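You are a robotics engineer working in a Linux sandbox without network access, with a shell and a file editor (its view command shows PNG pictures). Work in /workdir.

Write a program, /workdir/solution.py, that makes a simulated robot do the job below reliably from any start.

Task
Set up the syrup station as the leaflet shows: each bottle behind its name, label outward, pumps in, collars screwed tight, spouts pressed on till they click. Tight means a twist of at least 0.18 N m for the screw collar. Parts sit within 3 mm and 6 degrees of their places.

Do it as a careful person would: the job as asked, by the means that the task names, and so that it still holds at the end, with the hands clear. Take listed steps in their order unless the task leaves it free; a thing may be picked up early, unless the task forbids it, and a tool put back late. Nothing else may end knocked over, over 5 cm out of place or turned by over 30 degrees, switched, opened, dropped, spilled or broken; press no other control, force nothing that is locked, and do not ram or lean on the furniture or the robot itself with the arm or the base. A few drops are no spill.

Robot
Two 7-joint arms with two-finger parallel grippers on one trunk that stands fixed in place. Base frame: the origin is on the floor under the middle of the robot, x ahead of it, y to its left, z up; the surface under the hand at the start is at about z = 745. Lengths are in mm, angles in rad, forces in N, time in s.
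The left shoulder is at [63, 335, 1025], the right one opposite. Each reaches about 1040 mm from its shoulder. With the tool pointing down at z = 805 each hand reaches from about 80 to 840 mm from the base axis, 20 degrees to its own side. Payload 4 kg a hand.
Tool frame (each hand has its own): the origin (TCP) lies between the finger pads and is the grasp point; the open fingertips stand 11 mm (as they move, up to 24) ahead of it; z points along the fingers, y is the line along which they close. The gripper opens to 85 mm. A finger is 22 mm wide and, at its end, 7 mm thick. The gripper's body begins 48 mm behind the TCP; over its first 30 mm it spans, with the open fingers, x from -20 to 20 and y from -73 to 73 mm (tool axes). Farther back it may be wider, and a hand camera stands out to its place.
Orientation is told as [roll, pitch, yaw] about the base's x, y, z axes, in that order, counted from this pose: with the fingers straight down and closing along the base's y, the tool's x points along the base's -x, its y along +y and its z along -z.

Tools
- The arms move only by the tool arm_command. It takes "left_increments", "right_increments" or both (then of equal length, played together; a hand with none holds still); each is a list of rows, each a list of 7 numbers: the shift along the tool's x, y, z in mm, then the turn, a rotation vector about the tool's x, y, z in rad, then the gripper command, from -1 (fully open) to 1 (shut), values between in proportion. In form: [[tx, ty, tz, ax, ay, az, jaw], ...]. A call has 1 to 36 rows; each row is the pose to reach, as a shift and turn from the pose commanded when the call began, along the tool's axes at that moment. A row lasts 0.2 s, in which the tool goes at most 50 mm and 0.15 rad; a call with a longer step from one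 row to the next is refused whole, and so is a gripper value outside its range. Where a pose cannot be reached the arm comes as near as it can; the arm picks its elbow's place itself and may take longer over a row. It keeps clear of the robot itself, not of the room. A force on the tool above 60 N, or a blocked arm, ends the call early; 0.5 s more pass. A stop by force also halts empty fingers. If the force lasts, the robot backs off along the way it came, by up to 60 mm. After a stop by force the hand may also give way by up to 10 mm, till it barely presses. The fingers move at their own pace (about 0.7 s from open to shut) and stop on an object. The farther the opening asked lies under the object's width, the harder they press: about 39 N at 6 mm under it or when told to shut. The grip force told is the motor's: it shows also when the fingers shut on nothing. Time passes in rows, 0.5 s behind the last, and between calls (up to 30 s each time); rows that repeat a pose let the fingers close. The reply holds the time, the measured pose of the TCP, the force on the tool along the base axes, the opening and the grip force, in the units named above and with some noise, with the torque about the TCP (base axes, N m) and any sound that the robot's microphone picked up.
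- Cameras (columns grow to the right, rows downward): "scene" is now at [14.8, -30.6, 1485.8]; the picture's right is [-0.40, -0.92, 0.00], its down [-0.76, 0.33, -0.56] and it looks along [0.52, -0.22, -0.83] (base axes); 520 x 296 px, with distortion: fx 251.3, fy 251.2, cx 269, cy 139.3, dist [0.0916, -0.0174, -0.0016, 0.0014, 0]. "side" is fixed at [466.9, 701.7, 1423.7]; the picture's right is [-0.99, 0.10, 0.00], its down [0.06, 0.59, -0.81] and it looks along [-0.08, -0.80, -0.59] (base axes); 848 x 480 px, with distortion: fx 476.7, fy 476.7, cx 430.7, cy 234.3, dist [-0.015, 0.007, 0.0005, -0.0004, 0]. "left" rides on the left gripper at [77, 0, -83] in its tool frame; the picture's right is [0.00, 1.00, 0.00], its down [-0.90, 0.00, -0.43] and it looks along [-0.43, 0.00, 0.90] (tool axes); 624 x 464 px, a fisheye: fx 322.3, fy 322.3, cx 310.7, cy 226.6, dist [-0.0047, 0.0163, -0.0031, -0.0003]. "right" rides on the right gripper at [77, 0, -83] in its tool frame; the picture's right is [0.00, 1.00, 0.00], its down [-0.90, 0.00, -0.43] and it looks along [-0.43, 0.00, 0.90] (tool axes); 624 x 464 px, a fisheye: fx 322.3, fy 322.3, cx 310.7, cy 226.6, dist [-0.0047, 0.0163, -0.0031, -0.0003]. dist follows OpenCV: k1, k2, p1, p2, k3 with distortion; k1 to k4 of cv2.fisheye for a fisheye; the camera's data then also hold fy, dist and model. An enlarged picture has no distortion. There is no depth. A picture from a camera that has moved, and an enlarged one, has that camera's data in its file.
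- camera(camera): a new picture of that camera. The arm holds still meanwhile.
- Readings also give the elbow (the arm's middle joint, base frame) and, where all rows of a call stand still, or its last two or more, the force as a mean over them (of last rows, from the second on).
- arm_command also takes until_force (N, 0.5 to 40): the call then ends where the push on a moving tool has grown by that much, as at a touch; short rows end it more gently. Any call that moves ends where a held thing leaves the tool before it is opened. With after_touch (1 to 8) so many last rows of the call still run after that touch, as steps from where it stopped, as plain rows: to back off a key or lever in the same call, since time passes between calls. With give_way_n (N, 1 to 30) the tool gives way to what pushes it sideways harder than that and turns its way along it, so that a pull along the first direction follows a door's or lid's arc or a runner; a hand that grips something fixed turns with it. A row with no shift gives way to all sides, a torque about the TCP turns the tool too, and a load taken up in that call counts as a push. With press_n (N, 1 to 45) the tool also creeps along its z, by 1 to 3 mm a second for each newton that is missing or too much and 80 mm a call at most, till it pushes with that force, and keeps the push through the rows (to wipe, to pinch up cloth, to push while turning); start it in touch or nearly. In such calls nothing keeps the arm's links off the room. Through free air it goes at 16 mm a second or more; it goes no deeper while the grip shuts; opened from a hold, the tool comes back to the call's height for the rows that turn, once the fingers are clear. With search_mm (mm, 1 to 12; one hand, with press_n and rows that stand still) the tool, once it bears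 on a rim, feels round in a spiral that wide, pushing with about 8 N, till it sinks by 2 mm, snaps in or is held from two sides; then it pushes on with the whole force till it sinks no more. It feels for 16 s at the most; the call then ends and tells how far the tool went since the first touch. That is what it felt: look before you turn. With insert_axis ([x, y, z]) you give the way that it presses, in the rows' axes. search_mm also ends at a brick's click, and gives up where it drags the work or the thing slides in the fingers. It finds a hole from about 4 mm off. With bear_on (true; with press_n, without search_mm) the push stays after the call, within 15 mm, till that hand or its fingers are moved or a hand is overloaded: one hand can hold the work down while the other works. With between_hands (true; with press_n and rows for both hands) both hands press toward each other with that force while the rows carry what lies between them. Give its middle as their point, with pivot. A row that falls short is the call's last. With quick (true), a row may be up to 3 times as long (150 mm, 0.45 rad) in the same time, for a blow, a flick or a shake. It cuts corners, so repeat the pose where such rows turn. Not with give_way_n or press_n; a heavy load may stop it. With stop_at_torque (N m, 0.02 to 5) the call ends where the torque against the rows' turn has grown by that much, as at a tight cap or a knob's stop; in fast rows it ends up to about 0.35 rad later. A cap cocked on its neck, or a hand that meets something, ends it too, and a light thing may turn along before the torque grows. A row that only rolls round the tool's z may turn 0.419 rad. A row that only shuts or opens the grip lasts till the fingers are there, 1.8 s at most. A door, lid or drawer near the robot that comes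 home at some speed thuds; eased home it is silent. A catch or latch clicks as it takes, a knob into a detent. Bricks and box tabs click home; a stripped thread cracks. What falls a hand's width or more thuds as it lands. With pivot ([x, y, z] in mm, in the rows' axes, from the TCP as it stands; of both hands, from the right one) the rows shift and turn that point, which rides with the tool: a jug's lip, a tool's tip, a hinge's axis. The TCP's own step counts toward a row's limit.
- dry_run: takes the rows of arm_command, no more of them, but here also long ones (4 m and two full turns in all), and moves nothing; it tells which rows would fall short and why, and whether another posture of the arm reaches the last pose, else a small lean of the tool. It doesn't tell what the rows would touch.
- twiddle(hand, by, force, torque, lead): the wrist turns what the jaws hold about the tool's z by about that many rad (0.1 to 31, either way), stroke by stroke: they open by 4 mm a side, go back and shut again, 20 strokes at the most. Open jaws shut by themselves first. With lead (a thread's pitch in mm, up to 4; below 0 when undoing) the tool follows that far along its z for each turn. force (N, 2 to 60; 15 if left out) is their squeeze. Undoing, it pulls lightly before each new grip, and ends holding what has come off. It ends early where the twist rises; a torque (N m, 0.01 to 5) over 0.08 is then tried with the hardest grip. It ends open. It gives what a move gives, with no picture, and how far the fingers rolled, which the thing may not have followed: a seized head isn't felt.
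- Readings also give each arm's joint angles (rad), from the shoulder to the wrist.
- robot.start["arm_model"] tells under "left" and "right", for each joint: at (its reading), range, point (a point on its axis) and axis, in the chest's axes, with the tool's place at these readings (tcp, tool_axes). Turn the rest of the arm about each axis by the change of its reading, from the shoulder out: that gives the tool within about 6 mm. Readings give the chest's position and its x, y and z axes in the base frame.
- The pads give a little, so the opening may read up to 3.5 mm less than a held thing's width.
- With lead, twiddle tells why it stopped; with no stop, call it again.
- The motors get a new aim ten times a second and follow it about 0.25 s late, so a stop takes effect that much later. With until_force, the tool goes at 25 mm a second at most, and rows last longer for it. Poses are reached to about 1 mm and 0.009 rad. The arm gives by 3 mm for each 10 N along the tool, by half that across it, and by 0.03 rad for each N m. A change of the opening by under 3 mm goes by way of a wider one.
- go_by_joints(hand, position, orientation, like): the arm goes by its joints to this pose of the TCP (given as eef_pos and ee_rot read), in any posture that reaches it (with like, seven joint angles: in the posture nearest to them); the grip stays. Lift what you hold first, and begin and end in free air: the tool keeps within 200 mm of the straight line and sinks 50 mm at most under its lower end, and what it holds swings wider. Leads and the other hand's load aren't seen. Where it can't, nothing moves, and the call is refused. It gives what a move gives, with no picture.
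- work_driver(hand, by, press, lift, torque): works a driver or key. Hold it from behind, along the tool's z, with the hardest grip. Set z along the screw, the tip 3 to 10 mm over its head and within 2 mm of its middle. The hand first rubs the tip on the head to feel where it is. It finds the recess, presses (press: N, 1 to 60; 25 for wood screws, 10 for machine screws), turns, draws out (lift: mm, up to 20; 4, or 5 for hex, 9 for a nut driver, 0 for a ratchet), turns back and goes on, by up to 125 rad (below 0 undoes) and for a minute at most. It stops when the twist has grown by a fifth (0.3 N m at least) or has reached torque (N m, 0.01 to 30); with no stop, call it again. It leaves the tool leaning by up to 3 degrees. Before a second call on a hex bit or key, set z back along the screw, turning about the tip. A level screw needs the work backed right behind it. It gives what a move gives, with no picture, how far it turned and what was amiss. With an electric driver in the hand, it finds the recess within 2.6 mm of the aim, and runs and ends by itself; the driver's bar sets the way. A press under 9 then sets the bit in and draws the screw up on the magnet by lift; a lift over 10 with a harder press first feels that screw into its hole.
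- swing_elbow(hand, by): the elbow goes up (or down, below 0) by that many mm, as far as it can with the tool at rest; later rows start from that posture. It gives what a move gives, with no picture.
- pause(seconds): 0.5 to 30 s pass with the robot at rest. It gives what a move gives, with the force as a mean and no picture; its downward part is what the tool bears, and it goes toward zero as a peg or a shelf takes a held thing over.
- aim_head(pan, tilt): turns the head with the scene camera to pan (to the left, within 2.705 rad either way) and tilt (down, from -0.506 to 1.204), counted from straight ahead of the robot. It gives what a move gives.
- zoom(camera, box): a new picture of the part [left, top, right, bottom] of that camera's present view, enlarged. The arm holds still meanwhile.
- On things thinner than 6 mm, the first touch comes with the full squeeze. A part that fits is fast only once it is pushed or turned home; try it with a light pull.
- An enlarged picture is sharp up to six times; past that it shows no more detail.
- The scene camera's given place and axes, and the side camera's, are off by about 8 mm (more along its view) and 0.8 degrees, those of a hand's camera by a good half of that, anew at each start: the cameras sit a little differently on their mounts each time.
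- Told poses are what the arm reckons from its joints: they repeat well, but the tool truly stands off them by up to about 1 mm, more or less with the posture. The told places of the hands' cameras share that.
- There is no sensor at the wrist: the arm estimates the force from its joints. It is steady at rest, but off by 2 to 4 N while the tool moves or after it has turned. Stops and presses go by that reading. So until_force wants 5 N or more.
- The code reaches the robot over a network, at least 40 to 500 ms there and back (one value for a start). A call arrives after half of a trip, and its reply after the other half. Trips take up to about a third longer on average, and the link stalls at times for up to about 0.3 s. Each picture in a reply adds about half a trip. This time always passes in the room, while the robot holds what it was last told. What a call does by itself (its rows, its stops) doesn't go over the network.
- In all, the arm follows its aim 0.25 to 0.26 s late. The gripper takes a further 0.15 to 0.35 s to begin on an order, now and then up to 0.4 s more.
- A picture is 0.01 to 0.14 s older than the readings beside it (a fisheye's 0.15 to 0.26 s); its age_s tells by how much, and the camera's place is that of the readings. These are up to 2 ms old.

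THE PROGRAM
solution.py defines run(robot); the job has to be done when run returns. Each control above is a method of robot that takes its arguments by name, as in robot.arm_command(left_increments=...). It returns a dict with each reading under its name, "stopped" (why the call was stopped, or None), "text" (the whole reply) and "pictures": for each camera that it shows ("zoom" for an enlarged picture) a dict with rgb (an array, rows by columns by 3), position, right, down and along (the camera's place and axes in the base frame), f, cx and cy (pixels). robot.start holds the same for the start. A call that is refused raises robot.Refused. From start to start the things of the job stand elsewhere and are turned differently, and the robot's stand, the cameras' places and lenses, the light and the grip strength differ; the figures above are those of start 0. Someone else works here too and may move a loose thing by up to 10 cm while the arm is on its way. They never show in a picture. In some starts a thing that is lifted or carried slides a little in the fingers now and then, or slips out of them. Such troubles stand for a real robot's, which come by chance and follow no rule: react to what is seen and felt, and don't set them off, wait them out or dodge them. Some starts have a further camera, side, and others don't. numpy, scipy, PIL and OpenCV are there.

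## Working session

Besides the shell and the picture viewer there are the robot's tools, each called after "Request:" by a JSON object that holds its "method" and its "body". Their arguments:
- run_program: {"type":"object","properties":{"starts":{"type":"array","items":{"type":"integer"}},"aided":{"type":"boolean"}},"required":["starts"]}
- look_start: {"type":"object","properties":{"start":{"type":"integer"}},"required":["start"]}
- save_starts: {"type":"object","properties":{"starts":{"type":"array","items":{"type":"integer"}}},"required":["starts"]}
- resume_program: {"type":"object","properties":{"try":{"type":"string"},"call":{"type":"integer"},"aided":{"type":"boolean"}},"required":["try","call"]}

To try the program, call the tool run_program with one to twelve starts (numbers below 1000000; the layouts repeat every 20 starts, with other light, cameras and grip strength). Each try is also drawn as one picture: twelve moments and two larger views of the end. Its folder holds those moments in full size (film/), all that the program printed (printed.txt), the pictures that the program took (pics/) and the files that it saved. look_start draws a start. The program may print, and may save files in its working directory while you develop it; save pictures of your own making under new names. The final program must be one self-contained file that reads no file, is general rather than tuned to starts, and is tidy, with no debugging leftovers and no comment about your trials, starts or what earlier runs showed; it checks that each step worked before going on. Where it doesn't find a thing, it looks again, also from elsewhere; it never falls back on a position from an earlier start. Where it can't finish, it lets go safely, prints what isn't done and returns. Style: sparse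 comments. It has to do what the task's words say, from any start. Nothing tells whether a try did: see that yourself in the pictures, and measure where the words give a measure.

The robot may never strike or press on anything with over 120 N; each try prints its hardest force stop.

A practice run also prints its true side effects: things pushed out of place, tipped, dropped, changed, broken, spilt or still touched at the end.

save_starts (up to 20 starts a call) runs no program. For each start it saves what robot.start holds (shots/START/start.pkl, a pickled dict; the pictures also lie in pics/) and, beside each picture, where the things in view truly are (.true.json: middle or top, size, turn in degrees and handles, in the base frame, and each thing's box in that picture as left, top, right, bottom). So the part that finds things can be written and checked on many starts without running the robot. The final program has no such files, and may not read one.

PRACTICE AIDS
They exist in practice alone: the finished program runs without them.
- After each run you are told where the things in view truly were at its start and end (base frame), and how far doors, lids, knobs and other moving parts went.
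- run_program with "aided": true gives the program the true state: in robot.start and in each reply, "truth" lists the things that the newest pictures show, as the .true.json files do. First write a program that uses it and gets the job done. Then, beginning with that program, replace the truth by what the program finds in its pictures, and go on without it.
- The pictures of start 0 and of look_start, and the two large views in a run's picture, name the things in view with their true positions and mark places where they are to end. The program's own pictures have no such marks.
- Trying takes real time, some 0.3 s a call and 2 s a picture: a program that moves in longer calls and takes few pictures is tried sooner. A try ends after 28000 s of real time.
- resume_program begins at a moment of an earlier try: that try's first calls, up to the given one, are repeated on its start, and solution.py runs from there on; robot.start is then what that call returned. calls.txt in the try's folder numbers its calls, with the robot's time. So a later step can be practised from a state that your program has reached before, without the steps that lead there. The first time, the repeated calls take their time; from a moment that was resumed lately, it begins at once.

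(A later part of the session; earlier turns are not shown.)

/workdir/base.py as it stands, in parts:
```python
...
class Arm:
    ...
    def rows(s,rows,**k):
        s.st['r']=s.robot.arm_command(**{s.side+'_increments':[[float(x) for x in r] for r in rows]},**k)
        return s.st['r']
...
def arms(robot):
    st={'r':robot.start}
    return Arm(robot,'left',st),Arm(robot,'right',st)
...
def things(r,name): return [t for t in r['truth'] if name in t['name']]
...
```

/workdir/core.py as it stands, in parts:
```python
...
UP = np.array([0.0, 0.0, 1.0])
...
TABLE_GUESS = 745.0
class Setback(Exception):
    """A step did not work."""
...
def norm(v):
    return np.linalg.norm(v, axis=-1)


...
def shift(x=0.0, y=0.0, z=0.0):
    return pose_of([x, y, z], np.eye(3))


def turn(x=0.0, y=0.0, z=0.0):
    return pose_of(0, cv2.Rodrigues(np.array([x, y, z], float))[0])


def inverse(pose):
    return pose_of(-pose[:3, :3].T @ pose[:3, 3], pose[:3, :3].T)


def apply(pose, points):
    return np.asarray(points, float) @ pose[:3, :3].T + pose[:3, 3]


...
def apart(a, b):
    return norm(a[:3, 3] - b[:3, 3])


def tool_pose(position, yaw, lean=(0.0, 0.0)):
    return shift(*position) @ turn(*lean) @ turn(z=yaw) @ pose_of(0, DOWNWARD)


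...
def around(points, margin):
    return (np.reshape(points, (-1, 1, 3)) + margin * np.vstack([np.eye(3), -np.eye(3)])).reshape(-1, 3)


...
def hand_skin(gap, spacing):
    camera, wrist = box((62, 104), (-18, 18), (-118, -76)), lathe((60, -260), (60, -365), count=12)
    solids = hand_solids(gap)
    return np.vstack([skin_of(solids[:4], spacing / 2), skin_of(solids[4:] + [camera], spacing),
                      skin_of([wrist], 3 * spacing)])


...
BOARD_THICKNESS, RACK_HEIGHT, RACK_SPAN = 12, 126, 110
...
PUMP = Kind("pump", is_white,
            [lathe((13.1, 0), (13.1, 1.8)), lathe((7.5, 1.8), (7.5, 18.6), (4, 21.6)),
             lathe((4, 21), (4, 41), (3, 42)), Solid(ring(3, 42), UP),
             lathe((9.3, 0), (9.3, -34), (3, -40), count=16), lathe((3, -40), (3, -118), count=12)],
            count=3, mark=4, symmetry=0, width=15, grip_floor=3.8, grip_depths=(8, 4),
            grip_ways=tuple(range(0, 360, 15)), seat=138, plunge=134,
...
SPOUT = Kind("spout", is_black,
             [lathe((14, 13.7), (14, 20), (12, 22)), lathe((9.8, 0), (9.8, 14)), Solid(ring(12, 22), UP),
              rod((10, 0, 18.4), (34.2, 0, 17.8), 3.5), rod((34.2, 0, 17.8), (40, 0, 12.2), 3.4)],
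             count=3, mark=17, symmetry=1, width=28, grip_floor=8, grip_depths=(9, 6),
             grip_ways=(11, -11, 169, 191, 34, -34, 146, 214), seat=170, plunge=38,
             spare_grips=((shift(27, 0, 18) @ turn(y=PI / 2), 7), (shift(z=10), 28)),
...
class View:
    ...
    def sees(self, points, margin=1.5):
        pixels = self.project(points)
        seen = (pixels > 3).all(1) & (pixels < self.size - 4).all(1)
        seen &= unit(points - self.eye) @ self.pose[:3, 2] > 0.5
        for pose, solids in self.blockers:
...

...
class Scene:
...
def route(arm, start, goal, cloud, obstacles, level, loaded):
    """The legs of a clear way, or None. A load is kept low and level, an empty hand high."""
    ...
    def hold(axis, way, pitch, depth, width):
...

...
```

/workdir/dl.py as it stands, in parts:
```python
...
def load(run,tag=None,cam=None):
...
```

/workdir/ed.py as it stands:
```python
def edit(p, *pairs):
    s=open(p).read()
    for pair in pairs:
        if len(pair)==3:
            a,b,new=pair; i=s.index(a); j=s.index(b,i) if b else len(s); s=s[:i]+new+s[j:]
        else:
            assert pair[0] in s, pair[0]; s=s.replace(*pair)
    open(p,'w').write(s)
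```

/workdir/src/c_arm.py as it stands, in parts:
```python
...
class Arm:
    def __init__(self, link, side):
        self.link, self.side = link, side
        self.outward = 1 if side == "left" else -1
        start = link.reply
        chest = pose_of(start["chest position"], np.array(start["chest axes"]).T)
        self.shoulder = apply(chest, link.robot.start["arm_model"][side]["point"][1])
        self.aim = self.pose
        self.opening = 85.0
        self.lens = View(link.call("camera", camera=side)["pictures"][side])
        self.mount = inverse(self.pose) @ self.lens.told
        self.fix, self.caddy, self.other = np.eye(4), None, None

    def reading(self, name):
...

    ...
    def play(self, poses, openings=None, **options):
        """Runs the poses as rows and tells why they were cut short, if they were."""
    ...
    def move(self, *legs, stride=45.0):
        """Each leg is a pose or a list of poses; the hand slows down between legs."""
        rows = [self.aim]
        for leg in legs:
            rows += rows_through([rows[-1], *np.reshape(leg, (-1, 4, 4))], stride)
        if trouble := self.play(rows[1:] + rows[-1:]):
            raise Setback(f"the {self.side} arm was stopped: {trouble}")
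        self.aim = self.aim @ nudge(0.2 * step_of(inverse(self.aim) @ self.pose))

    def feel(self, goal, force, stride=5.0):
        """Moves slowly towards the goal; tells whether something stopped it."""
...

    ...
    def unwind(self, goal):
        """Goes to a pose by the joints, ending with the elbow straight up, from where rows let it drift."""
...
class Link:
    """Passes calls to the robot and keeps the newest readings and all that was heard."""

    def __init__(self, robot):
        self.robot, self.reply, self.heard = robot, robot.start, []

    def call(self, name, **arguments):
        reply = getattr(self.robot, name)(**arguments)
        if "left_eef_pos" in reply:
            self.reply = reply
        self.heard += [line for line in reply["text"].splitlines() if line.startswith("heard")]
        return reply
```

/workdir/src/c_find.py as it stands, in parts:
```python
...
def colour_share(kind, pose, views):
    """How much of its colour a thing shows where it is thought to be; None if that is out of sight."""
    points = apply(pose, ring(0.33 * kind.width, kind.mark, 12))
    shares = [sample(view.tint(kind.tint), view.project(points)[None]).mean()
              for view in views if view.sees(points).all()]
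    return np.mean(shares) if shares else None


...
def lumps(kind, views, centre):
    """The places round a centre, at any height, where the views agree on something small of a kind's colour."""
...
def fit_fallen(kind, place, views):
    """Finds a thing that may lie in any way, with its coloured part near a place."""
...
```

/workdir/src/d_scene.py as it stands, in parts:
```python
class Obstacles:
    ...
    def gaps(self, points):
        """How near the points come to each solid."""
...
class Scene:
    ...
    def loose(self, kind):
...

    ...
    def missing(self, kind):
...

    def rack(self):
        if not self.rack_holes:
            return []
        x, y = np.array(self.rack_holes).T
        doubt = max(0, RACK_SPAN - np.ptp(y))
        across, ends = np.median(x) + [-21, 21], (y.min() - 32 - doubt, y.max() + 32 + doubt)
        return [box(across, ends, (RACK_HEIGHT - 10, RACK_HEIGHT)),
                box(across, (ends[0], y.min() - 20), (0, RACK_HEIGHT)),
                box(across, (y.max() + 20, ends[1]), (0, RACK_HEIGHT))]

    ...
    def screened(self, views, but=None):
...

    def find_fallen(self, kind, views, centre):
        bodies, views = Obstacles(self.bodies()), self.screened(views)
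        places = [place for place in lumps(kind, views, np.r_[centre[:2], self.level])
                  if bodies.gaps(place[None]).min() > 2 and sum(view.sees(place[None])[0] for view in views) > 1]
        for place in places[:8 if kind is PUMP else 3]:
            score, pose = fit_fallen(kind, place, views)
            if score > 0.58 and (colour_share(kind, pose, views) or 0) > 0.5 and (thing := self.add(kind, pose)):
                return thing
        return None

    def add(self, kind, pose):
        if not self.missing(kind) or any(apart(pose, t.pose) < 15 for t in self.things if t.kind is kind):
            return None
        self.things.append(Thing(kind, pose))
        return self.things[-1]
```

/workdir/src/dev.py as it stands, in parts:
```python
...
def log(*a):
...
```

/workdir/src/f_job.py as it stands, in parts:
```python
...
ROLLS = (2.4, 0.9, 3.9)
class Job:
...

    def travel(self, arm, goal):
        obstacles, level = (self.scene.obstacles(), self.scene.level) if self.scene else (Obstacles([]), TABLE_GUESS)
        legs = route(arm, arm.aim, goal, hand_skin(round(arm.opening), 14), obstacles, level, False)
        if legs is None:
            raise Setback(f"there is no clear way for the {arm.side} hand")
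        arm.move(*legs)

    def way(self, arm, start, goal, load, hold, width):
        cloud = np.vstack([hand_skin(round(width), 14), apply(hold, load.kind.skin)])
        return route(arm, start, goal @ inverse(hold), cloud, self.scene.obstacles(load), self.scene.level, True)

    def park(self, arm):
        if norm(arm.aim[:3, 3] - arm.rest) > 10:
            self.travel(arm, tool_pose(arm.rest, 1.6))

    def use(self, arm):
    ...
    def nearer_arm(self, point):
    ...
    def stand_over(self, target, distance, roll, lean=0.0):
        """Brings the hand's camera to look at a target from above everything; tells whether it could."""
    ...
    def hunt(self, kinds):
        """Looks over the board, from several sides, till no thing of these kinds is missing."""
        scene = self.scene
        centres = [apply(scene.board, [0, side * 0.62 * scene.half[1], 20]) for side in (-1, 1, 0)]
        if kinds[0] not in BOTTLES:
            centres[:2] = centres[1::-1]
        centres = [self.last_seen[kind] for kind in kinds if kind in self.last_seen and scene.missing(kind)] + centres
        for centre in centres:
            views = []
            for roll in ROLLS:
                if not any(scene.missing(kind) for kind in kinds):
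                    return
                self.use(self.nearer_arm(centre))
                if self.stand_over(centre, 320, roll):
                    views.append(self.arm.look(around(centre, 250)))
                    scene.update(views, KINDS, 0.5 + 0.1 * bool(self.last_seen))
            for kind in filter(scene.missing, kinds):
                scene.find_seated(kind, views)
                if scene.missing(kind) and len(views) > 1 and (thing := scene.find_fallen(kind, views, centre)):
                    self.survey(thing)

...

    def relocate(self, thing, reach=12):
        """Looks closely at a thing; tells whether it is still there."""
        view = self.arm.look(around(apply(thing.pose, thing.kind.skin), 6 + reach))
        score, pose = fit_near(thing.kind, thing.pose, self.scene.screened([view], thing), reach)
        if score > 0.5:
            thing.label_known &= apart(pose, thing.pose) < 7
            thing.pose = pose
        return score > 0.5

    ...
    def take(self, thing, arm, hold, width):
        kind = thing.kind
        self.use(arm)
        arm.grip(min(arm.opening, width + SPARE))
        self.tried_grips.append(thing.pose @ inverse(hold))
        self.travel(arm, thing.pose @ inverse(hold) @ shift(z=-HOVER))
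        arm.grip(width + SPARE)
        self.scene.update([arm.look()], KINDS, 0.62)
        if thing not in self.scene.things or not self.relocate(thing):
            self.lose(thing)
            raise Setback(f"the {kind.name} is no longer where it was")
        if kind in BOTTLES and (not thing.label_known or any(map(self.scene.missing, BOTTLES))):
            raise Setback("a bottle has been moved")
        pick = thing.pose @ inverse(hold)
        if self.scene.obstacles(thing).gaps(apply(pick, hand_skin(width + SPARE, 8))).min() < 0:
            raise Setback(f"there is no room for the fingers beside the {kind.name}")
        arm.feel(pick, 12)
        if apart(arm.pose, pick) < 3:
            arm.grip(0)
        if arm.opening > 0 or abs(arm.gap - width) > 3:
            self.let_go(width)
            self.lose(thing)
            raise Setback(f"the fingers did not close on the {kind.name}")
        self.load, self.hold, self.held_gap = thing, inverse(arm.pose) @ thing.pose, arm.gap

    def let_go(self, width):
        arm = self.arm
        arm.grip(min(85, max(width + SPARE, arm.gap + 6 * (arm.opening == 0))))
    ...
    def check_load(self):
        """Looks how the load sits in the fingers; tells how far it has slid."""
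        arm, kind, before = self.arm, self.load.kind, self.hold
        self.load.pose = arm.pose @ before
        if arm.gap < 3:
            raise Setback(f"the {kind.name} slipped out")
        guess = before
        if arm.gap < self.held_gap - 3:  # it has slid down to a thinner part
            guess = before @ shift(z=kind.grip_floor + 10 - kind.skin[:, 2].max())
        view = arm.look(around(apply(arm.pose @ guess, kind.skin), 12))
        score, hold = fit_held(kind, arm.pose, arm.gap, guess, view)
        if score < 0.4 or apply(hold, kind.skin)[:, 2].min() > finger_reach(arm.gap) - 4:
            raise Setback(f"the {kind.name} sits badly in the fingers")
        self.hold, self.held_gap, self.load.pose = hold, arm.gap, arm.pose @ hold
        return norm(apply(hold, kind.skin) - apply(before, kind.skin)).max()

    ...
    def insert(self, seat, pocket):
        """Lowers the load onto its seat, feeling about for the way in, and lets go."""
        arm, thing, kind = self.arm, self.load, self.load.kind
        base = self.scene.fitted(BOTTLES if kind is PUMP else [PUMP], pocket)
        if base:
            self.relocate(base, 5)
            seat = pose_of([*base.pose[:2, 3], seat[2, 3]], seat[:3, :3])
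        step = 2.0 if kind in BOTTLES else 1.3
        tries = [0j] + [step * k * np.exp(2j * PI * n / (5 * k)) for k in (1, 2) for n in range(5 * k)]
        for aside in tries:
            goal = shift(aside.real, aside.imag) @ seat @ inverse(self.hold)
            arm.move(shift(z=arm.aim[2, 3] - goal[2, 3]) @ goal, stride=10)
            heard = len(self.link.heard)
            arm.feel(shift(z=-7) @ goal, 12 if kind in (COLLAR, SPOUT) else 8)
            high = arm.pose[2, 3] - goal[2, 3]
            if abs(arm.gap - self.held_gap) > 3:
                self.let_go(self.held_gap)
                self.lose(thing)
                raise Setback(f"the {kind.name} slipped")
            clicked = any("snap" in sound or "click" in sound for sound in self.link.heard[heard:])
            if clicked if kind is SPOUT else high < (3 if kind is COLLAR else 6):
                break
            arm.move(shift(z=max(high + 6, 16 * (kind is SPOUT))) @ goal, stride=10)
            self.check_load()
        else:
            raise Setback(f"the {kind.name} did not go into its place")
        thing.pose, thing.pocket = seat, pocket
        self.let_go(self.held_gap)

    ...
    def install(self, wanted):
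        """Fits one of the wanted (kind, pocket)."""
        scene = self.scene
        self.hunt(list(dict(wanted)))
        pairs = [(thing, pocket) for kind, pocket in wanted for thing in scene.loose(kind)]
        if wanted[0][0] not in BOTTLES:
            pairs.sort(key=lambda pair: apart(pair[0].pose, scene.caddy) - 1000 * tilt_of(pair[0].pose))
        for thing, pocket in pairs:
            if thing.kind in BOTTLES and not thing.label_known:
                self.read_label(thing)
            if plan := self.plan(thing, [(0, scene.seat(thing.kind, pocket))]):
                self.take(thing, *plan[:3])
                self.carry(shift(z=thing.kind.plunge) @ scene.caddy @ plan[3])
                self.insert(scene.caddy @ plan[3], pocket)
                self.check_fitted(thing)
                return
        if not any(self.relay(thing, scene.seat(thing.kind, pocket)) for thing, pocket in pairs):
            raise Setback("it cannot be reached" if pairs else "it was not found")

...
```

View /workdir/v/m.png

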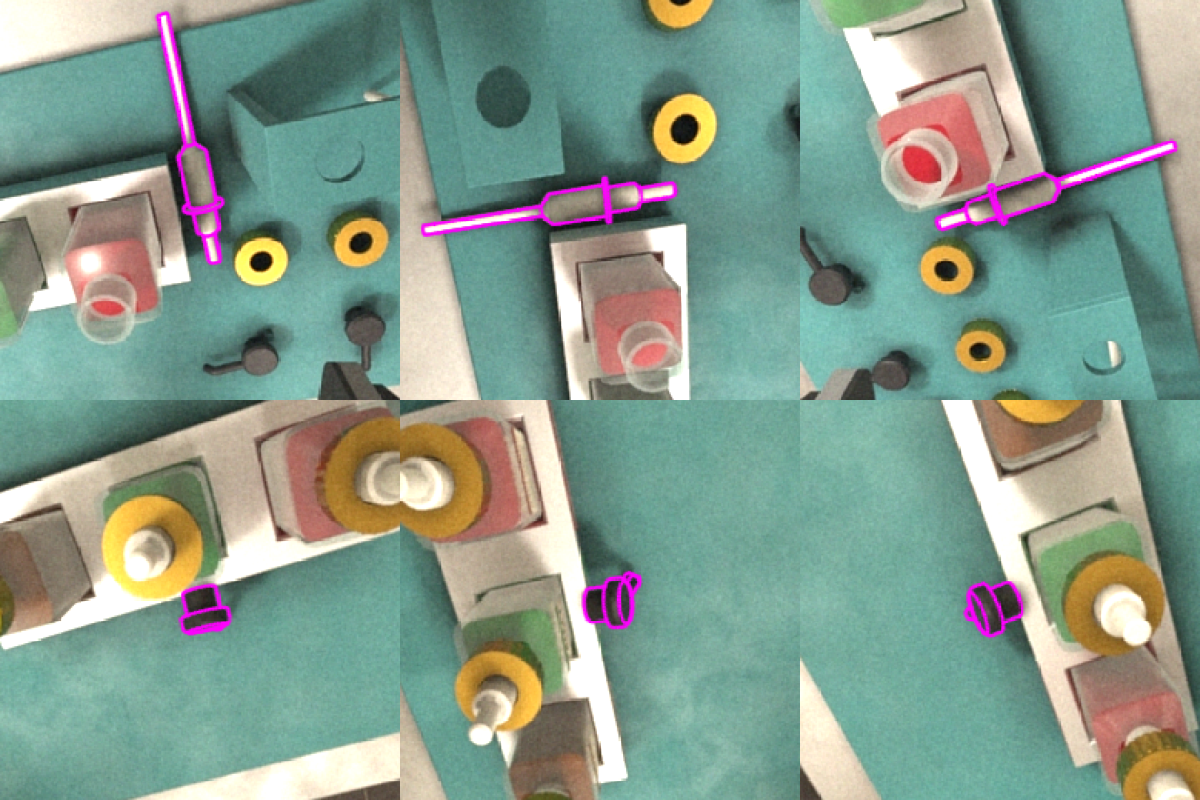

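```bash
cd /workdir; python - <<'E'
from ed import edit
edit('src/c_arm.py',
('''            self.aim = self.pose

    def look(self''','''            self.aim = self.pose
        return apart(self.aim, goal) < 5

    def look(self'''),
('''        if trouble := self.play(rows[1:] + rows[-1:]):
            raise Setback(f"the {self.side} arm was stopped: {trouble}")
        self.aim''','''        if trouble := legs and self.play(rows[1:] + rows[-1:]):
            raise Setback(f"the {self.side} arm was stopped: {trouble}")
        self.aim'''))
edit('src/c_find.py',("    return np.mean(shares) if shares else None","    return max(shares, default=None)"))
edit('src/d_scene.py',('    def find_fallen(self','    def add(self','''    def suspects(self, kind, views, centre):
        """The places round a centre where a fallen thing seems to lie, the likeliest first."""
        bodies, views, found = Obstacles(self.bodies()), self.screened(views), []
        places = [place for place in lumps(kind, views, np.r_[centre[:2], self.level])
                  if bodies.gaps(place[None]).min() > 2 and sum(view.sees(place[None])[0] for view in views) > 1
                  and apply(inverse(self.board), place)[0] < self.half[0] + 45]
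        for place in places[:8 if kind is PUMP else 3]:
            score, pose = fit_fallen(kind, place, views)
            if score > 0.5 and apply(pose, kind.skin)[:, 2].min() > self.level - BOARD_THICKNESS - 8:
                found.append((score, apply(pose, kind.mark * UP)))
            if score > 0.75:
                break
        return [place for _, place in sorted(found, key=lambda fit: -fit[0])]

'''))
edit('src/f_job.py',
('    def travel(self, arm, goal):','    def way(self','''    def travel(self, arm, goal, by_joints=False):
        obstacles, level = (self.scene.obstacles(), self.scene.level) if self.scene else (Obstacles([]), TABLE_GUESS)
        skin = hand_skin(round(arm.opening), 14)
        legs = route(arm, arm.aim, goal, skin, obstacles, level, False)
        if legs is None:
            raise Setback(f"there is no clear way for the {arm.side} hand")
        stops = [arm.aim] + [leg[-1] for leg in legs]
        if aloft := [k for k, pose in enumerate(stops) if apply(pose, skin)[:, 2].min() > level + 205]:
            k = aloft[0 if by_joints else -1]
            arm.move(*legs[:k])
            legs = [] if by_joints and arm.unwind(goal) else legs[k:]
            if abs(arm.reading("joint angles")[2]) > 0.4:
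                arm.unwind(arm.aim)
        arm.move(*legs)

'''),
("self.travel(arm, tool_pose(arm.rest, 1.6))","self.travel(arm, tool_pose(arm.rest, 1.6), by_joints=True)"),
('''                if scene.missing(kind) and len(views) > 1 and (thing''','    def relocate(self','''                if scene.missing(kind) and len(views) > 1:
                    any(self.survey(kind, place) for place in scene.suspects(kind, views, centre)[:2])

    def survey(self, kind, place):
        """Measures from three sides how a fallen thing lies; tells whether there is one."""
        self.use(self.nearer_arm(place))
        points = around(place, norm(kind.skin - kind.mark * UP).max() + 25)
        views = [self.arm.look(points) for roll in ROLLS[::-1] if self.stand_over(place, 280, roll)]
        score, pose = fit_fallen(kind, place, self.scene.screened(views))
        return len(views) > 1 and score > 0.62 and self.scene.add(kind, pose)

'''),
('''        self.load.pose = arm.pose @ before
        if arm.gap < 3:''','''        self.load.pose = arm.pose @ before
        if arm.gap < self.held_gap - 3:
            arm.play([arm.aim] * 3)
        if arm.gap < 3:'''))
E
./mk; grep -l "pop" runs/0*/{log.txt,printed.txt,calls.log} 2>/dev/null; grep -E "insert|install|screw|take" runs/017_start44/log.txt | sed -n 30,38p | cut -c1-150; ./cl 017_start44 310 334 | cut -c1-130
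```

```text
1633 core.py
runs/008_start14/log.txt
runs/017_start44/calls.log
#278-307 t615 screw (coll[576. -45. 882.])  cpu 0.7
#307-313 t627 take (spou[ 460. -295.  757.] r [ 0.   0.  31.5]/180 28)  cpu 0.8
#317-322 t642 insert ([574.8 -44.7 926.7]/0 0)  cpu 0.2
#307-323 t642 install (((spou 0) (spou 1) (spou 2))) SETBACK the spout does not face the front
#323-329 t652 take (spou[576. -45. 927.] r [ 0.   0.  31.5]/180 28)  cpu 0.7
#335-400 t730 insert ([574.8 -44.7 926.7]/0 0) SETBACK the spout did not go into its place
#323-400 t730 install (((spou 0) (spou 1) (spou 2))) SETBACK the spout did not go into its place
#436-443 t950 take (spou[ 460. -363.  757.] r [ 0.   0.  31.5]/180 28)  cpu 0.6
#406-449 t956 install (((spou 0) (spou 1) (spou 2))) SETBACK the spout sits badly in the fingers
312 r t 625.7 {U12} p [460.0 -294.6 787.5] y2.951 F [-0.8 -1.1 -0.9] Tz -0.06 gap 39.9 0.1 q7 -0.984
313 r t 627.1  p [460.1 -294.4 787.7] y2.951 F [-0.3 -1.9 -1.0] Tz -0.1 gap 27.3 30.7 q7 -0.984
314 r t 628.9  p [459.8 -294.4 841.6] y2.951 F [0.1 0.1 -0.1] Tz -0.05 gap 27.3 30.9 q7 -0.881
316 r t 633.5  p [574.8 -44.1 995.6] y2.951 F [0.4 -0.4 0.4] Tz -0.13 gap 27.3 30.4 q7 -1.007
319 r t 636.0  p [576.8 -45.6 995.0] y-3.131 F [-0.1 -1.0 -1.9] Tz -0.05 gap 27.3 30.7 q7 -0.819
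320 r t 639.1 {U12} p [575.8 -45.1 957.1] y-3.131 F [0.2 0.2 2.1] Tz 0.11 gap 27.3 30.6 q7 -0.85 [heard: snap "STOP11: the force o
321 r t 640.4  p [576.2 -45.2 957.0] y-3.131 F [-0.3 -0.4 2.2] Tz 0.04 gap 39.9 0.1 q7 -0.853
322 r t 642.2  p [575.4 -45.1 1037.0] y-3.131 F [0.1 0.4 2.2] Tz -0.07 gap 39.9 0.1 q7 -0.785
324 r t 644.2  p [575.6 -45.2 1037.9] y-3.131 F [0.4 1.7 1.2] Tz -0.03 gap 39.9 0.1 q7 -0.778
325 r t 645.0  p [575.6 -45.3 1038.0] y-3.131 F [0.0 1.4 1.7] Tz -0.03 gap 39.9 0.0 q7 -0.778
328 r t 650.2 {U12} p [575.8 -45.3 958.4] y-3.131 F [0.6 -0.5 1.1] Tz 0.13 gap 39.9 0.0 q7 -0.841
329 r t 651.7  p [575.7 -45.3 958.6] y-3.131 F [0.4 -0.6 0.9] Tz 0.11 gap 27.3 30.8 q7 -0.841
330 r t 653.3  p [575.7 -45.2 998.7] y-3.131 F [-0.8 -0.7 -4.8] Tz -0.05 gap 27.3 30.9 q7 -0.819
332 r t 655.5  p [575.5 -45.2 998.2] y2.946 F [-0.4 -1.0 -4.3] Tz -0.13 gap 27.3 30.6 q7 -1.011
334 r t 657.2  p [575.3 -45.1 996.5] y2.946 F [-1.0 0.0 -3.3] Tz -0.04 gap 27.3 30.7 q7 -1.012
```

```bash
cd /workdir; grep -B3 -A3 pop runs/008_start14/log.txt | cut -c1-250; sed -n '/#307-323/,/#335-400/p' runs/017_start44/log.txt | head -9 | cut -c1-170
```

```text
      spout [510.0, -155.0, 938.0] rel [-18.5  -0.2  -7.5] yaw -89.0 tilt 0
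      spout [510.0, -155.0, 938.0] rel [-16.5   0.7 -62.5] yaw -88.0 tilt 0
regrip t 196.8 p [526.0, -156.1, 955.3] F [-1.6, -0.5, 0.9] Tz -0.15 gap 27.7 28.4 
turn 2.948 t 198.9 p [525.9, -155.8, 955.3] F [1.1, -1.6, -0.7] Tz -0.07 gap 27.7 28.9 ['heard: pop']
      spout [510.0, -153.0, 938.0] rel [-15.9   2.8 -17.3] yaw -100.0 tilt 1
      syrup pump [525.0, -155.0, 857.0] rel [ -0.9   0.8 -98.3] yaw -98.0 tilt 0
pull t 201.6 p [525.7, -156.0, 956.8] F [0.2, -1.6, -2.0] Tz -0.18 gap 27.7 28.8 
#307-323 t642 install (((spou 0) (spou 1) (spou 2))) SETBACK the spout does not face the front
PRINT Could not fit the spout of the caramel bottle: the spout does not face the front.
#323-323 t642 hunt ((spou))  cpu 0.0
#323-323 t642 plan (spou[576. -45. 927.] ((0 [574.8 -44.7 926.7]/0))) -> (r [ 0.   0.  31.5]/180 28 [ -0. -80. 170.]/0) cpu 0.1
     near#327 spou 0.84 moved [-0.  -0.1  0. ] err [ 0.2 -0.2 -0.3] yaw -0.3 tilt 0
#323-329 t652 take (spou[576. -45. 927.] r [ 0.   0.  31.5]/180 28)  cpu 0.7
     held#331 spou 0.83 [-1.1 -0.5 31.8] d [-0.8 -0.5 -0.1] [ 0.2 -1.  -0.2] err [-0.4  0.2  0.1] yaw -0.1 tilt 0
     held#333 spou 0.79 [-1.7 -0.3 31.8] d [-0.6  0.2  0. ] [ 0.   0.1 -0. ] err [-0.4  0.3 -0.5] yaw 0.2 tilt 0
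     held#335 spou 0.81 [-1.1 -0.5 31.9] d [ 0.6 -0.3  0.1] [ 0. -0. -0.] err [ 0.   0.5 -0.2] yaw 0.2 tilt 0
```

```bash
cd /workdir; cat > src/x_j.py <<'E'
def dev_run(tap):
    job = Job(tap); a = job.arms[1]; a.opening = 0
    def show(w):
        text = [l for l in tap.last['text'].split('\n') if 'heard' in l or 'stopped' in l]; f = a.reading('ft_force'), a.reading('ft_torque')[2]; a.look()
        log(w, a.reading('eef_pos'), f, text, [(t['name'][-6:], t['centre'][2], t['yaw'], t['tilt']) for t in tap.truth if abs(t['centre'][1] + 45) < 20])
    show('start'); home = a.aim.copy()
    for ang in (0.07, 0.14, 0.21, 0.35, 0.21):
        a.move(home @ turn(z=ang)); show('turn %.2f' % ang)
    a.move(shift(z=6) @ a.aim); show('lift')
    a.move(shift(z=14) @ a.aim); show('lift')
    a.feel(shift(z=-27) @ a.aim, 12); show('press')
    a.move(home @ turn(z=0.21)); show('home')
    a.move(home @ turn(z=-0.2)); show('big turn')
    a.move(shift(z=6) @ a.aim); show('lift')
    a.move(shift(z=14) @ a.aim); show('lift')
E
./mk dev src/x_j.py
```

```text
1633 core.py
```

Request:
{"method": "resume_program", "body": {"try": "017_start44", "call": 329, "aided": true}}

```text
start 44: the program ran to its end; ended at 670 s after 27 calls; force stops 0; side effects: syrup spout1 is still touched; picture: runs/019_start44/film.png
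truly, at the start (base frame, mm): caramel syrup bottle middle [515.0, 160.0, 822.0], turned -82.0 degrees; syrup pump middle [625.0, -320.0, 845.0], turned -90.0 degrees; mint syrup bottle middle [610.0, 80.0, 822.0], turned -102.0 degrees; syrup pump middle [625.0, -375.0, 845.0], turned -90.0 degrees; raspberry syrup bottle middle [478.0, 53.0, 822.0], turned 69.0 degrees; syrup pump middle [625.0, -430.0, 845.0], turned -90.0 degrees; screw collar middle [530.0, -295.0, 766.0], turned -90.0 degrees; pump spout middle [445.0, -295.0, 768.0], turned -90.0 degrees; screw collar middle [530.0, -363.0, 766.0], turned -90.0 degrees; pump spout middle [445.0, -363.0, 768.0], turned -90.0 degrees; screw collar middle [511.0, -426.0, 766.0], turned -90.0 degrees; pump spout middle [445.0, -431.0, 768.0], turned -90.0 degrees; syrup caddy middle [575.0, -125.0, 775.0], turned -90.0 degrees; syrup station leaflet middle [860.0, 116.0, 878.0], turned -93.0 degrees; teal parts board middle [535.0, -125.0, 814.0], turned -90.0 degrees
truly, at the end (base frame, mm): caramel syrup bottle middle [576.0, -45.0, 830.0], turned -89.0 degrees; syrup pump middle [576.0, -45.0, 857.0], turned -77.0 degrees; mint syrup bottle middle [575.0, -125.0, 830.0], turned -92.0 degrees; syrup pump middle [576.0, -125.0, 857.0], turned -74.0 degrees; raspberry syrup bottle middle [575.0, -205.0, 830.0], turned -92.0 degrees; syrup pump middle [574.0, -205.0, 857.0], turned -94.0 degrees; screw collar middle [576.0, -45.0, 891.0], turned 37.0 degrees; pump spout middle [562.0, -51.0, 958.0], turned -67.0 degrees; screw collar middle [575.0, -125.0, 891.0], turned -169.0 degrees; pump spout middle [445.0, -363.0, 768.0], turned -90.0 degrees; screw collar middle [575.0, -205.0, 891.0], turned -102.0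 degrees; pump spout middle [445.0, -431.0, 768.0], turned -90.0 degrees; syrup caddy middle [575.0, -125.0, 775.0], turned -90.0 degrees; teal parts board middle [535.0, -125.0, 814.0], turned -90.0 degrees; syrup station leaflet middle [860.0, 116.0, 878.0], turned -93.0 degrees
```

```bash
cd /workdir; cat runs/019*/log.txt | cut -c1-260
```

```text
/workdir/runs/019_start44
start [575.8 -45.3 958.5] (array([ 0.4, -0.6,  0.9]), np.float64(0.11)) [] [('bottle', 830.0, -92.0, 0), ('p pump', 857.0, -81.0, 0), ('collar', 891.0, 34.0, 0), (' spout', 938.0, -78.0, 0)]
turn 0.07 [576.  -45.5 958.4] (array([-1.3,  0.1,  0.1]), np.float64(0.08)) ['heard: pop'] [('bottle', 830.0, -92.0, 0), ('p pump', 857.0, -81.0, 0), ('collar', 891.0, 34.0, 0), (' spout', 938.0, -82.0, 0)]
turn 0.14 [575.8 -45.4 958.3] (array([-0.5, -0.8, -0.5]), np.float64(0.05)) [] [('bottle', 830.0, -92.0, 0), ('p pump', 857.0, -81.0, 0), ('collar', 891.0, 34.0, 0), (' spout', 938.0, -87.0, 0)]
turn 0.21 [576.  -45.5 958.4] (array([ 1. ,  0.7, -0.1]), np.float64(-0.02)) [] [('bottle', 830.0, -92.0, 0), ('p pump', 857.0, -81.0, 0), ('collar', 891.0, 34.0, 0), (' spout', 938.0, -91.0, 0)]
turn 0.35 [576.  -45.5 958.4] (array([ 1.1, -0.4, -0.8]), np.float64(0.07)) [] [('bottle', 830.0, -92.0, 0), ('p pump', 857.0, -81.0, 0), ('collar', 891.0, 34.0, 0), (' spout', 938.0, -98.0, 0)]
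turn 0.21 [576.2 -45.5 958.5] (array([-1.4, -0.3,  0.8]), np.float64(0.03)) [] [('bottle', 830.0, -92.0, 0), ('p pump', 857.0, -81.0, 0), ('collar', 891.0, 34.0, 0), (' spout', 938.0, -91.0, 0)]
lift [576.1 -45.5 964.3] (array([-1. , -0.7, -0.4]), np.float64(-0.07)) [] [('bottle', 830.0, -92.0, 0), ('p pump', 857.0, -81.0, 0), ('collar', 891.0, 34.0, 0), (' spout', 944.0, -91.0, 0)]
lift [575.9 -45.9 978.6] (array([-0.6,  0.7, -0.7]), np.float64(0.0)) [] [('bottle', 830.0, -92.0, 0), ('p pump', 857.0, -81.0, 0), ('collar', 891.0, 34.0, 0), (' spout', 958.0, -91.0, 0)]
press [575.8 -45.4 958.4] (array([ 1.1, -1.5,  1.1]), np.float64(0.03)) ['heard: snap', "stopped in row 7 (right hand): the force on the tool changed by as much as was asked; the commanded pose now lies on the row's line, as far along as the tool got"] [('bott
home [575.8 -45.4 958.4] (array([ 1. , -1.6,  1. ]), np.float64(0.0)) [] [('bottle', 830.0, -92.0, 0), ('p pump', 857.0, -81.0, 0), ('collar', 891.0, 34.0, 0), (' spout', 938.0, -91.0, 0)]
big turn [575.8 -45.6 959.4] (array([ 0.9, -2.3,  2.6]), np.float64(0.0)) ['heard: pop'] [('bottle', 830.0, -89.0, 0), ('p pump', 857.0, -77.0, 0), ('collar', 891.0, 37.0, 0), (' spout', 939.0, -67.0, 0)]
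lift [575.6 -45.7 964.5] (array([1. , 0.6, 0.5]), np.float64(-0.08)) [] [('bottle', 830.0, -89.0, 0), ('p pump', 857.0, -77.0, 0), ('collar', 891.0, 37.0, 0), (' spout', 944.0, -67.0, 0)]
lift [575.5 -44.8 978.3] (array([-0.2,  0.1, -0.9]), np.float64(-0.09)) [] [('bottle', 830.0, -89.0, 0), ('p pump', 857.0, -77.0, 0), ('collar', 891.0, 37.0, 0), (' spout', 958.0, -67.0, 0)]
END t 670.0 calls 27 cpu 1.082254229 MB 112
```

```bash
cd /workdir; for r in 45 46 47; do sed -n '/INJECT/,$p' runs/017_start$r/log.txt | grep "near#" | grep -E "err \[.*[0-9]{2}\." | awk '{print $2,$3}' | sort | tail -4 | tr '\n' ' '; echo; done
python - <<'E'
from ed import edit
edit('src/c_arm.py',
('''    """Passes calls to the robot and keeps the newest readings and all that was heard."""''','''    """Passes calls to the robot; keeps the newest readings and counts the clicks that still hold."""'''),
("self.robot, self.reply, self.heard = robot, robot.start, []","self.robot, self.reply, self.clicks = robot, robot.start, 0"),
('''        self.heard += [line for line in reply["text"].splitlines() if line.startswith("heard")]
''','''        heard = " ".join(line for line in reply["text"].splitlines() if line.startswith("heard"))
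        self.clicks = max(0, self.clicks + heard.count("snap") + heard.count("click") - heard.count("pop"))
'''))
edit('src/f_job.py',
('''            heard = len(self.link.heard)
''','''            clicks = self.link.clicks
'''),
('''            clicked = any("snap" in sound or "click" in sound for sound in self.link.heard[heard:])
            if clicked if kind''','''            if self.link.clicks > clicks if kind'''),
('''        self.load, self.hold, self.held_gap = thing, inverse(arm.pose) @ thing.pose, arm.gap
''','''        self.load, self.hold, self.held_gap = thing, inverse(arm.pose) @ thing.pose, arm.gap
        if kind is SPOUT and thing.pose[2, 3] > self.scene.level + 150:  # a twist frees it; a pull would lift the bottle
            arm.move(thing.pose @ turn(z=0.2) @ inverse(self.hold), arm.aim)
'''),
('''        scene = self.scene
        self.park(self.arm)
''','''        scene = self.scene
        if things[0].kind is SPOUT and self.link.clicks < 3:
            for thing in things:
                thing.pocket = None
            raise Setback("one was heard to come loose")
        self.park(self.arm)
'''),
('''        pairs = [(thing, pocket) for kind, pocket in wanted for thing in scene.loose(kind)]
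''','''        pairs = [(thing, pocket) for kind, pocket in wanted for thing in scene.loose(kind) if scene.free(pocket, thing)]
'''),
("        thing.pose, thing.pocket = seat, pocket\n","        thing.pose, thing.pocket, thing.proven = seat, pocket, False\n"))
edit('src/d_scene.py',('''    def rack(self):''','''    def free(self, pocket, thing):
        seat = self.seat(thing.kind, pocket)
        return all(apart(other.pose, seat) > 10 for other in self.things if other.pocket is None and other is not thing)

    def rack(self):'''))
E
grep -h "print#.*inspect" runs/017*/log.txt | awk '{print $3}' | tr -d '[,' | sort -n | tr '\n' ' '; echo; grep -h -B4 "inspect ((spou" runs/017*/log.txt | cut -c1-130 | head -20
echo "{53:['label180','yaw'],54:['pump'],55:['spout'],56:['collar','pump']}" > inj.txt; sed -i "s/^PLAN = .*/PLAN = {}/" src/x_inj.py; ./mk dev src/x_inj.py
```

```text
pump 0.36 pump 0.38 pump 0.39 pump 0.43 
coll 0.31 coll 0.31 coll 0.31 coll 0.32 
spou 0.24 spou 0.24 spou 0.28 spou 0.41 
0.005 0.085 0.085 0.088 0.088 0.09 0.09 0.092 0.092 0.093 0.094 0.096 0.098 0.101 0.102 0.104 0.105 0.105 0.106 0.109 0.111 0.111 0.113 0.114 0.114 0.115 0.118 0.12 0.121 0.127 
#359-377 t701 install (((spou 2)))  cpu 2.9
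     near#379 spou 0.74 moved [6.1 1.3 0. ] err [-2.  -1.   6.7] yaw -0.9 tilt 0
     near#379 spou 0.76 moved [5.7 1.5 0. ] err [-0.9 -1.4  5.3] yaw -0.7 tilt 0
     near#379 spou 0.76 moved [4.8 1.5 0. ] err [-0.2 -1.1  3.9] yaw 0.0 tilt 0
#377-379 t705 inspect ((spou[475. -46. 927.] spou[ 475. -127.  927.] spou[ 475. -206.  927.]))  cpu 0.8
--
#360-376 t831 install (((spou 2)))  cpu 2.5
     near#378 spou 0.72 moved [7.  1.3 0. ] err [5.1 4.7 6.5] yaw 0.3 tilt 0
     near#378 spou 0.76 moved [6.7 1.4 0. ] err [5.2 4.4 5.2] yaw -0.0 tilt 0
     near#378 spou 0.75 moved [6.8 1.2 0. ] err [5.9 4.9 4. ] yaw -0.0 tilt 0
#376-378 t836 inspect ((spou[574. -45. 927.] spou[ 575. -125.  927.] spou[ 575. -204.  927.]))  cpu 0.7
--
#462-479 t955 install (((spou 2)))  cpu 2.5
     near#481 spou 0.73 moved [ 4.6 -1.7  0. ] err [-12.3  -5.2   6.8] yaw -0.5 tilt 0
     near#481 spou 0.73 moved [ 4.3 -1.4  0. ] err [-11.9  -4.4   7.9] yaw -0.4 tilt 0
     near#481 spou 0.73 moved [ 4.3 -0.4  0. ] err [-12.   -4.2   9. ] yaw -0.3 tilt 0
#479-481 t959 inspect ((spou[476. 155. 927.] spou[475.  75. 927.] spou[474.  -5. 927.]))  cpu 0.8
--
#385-400 t852 install (((spou 2)))  cpu 2.7
     near#402 spou 0.76 moved [4.6 0.5 0. ] err [ 2.2  1.8 -1.5] yaw 0.3 tilt 0
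1643 core.py
```

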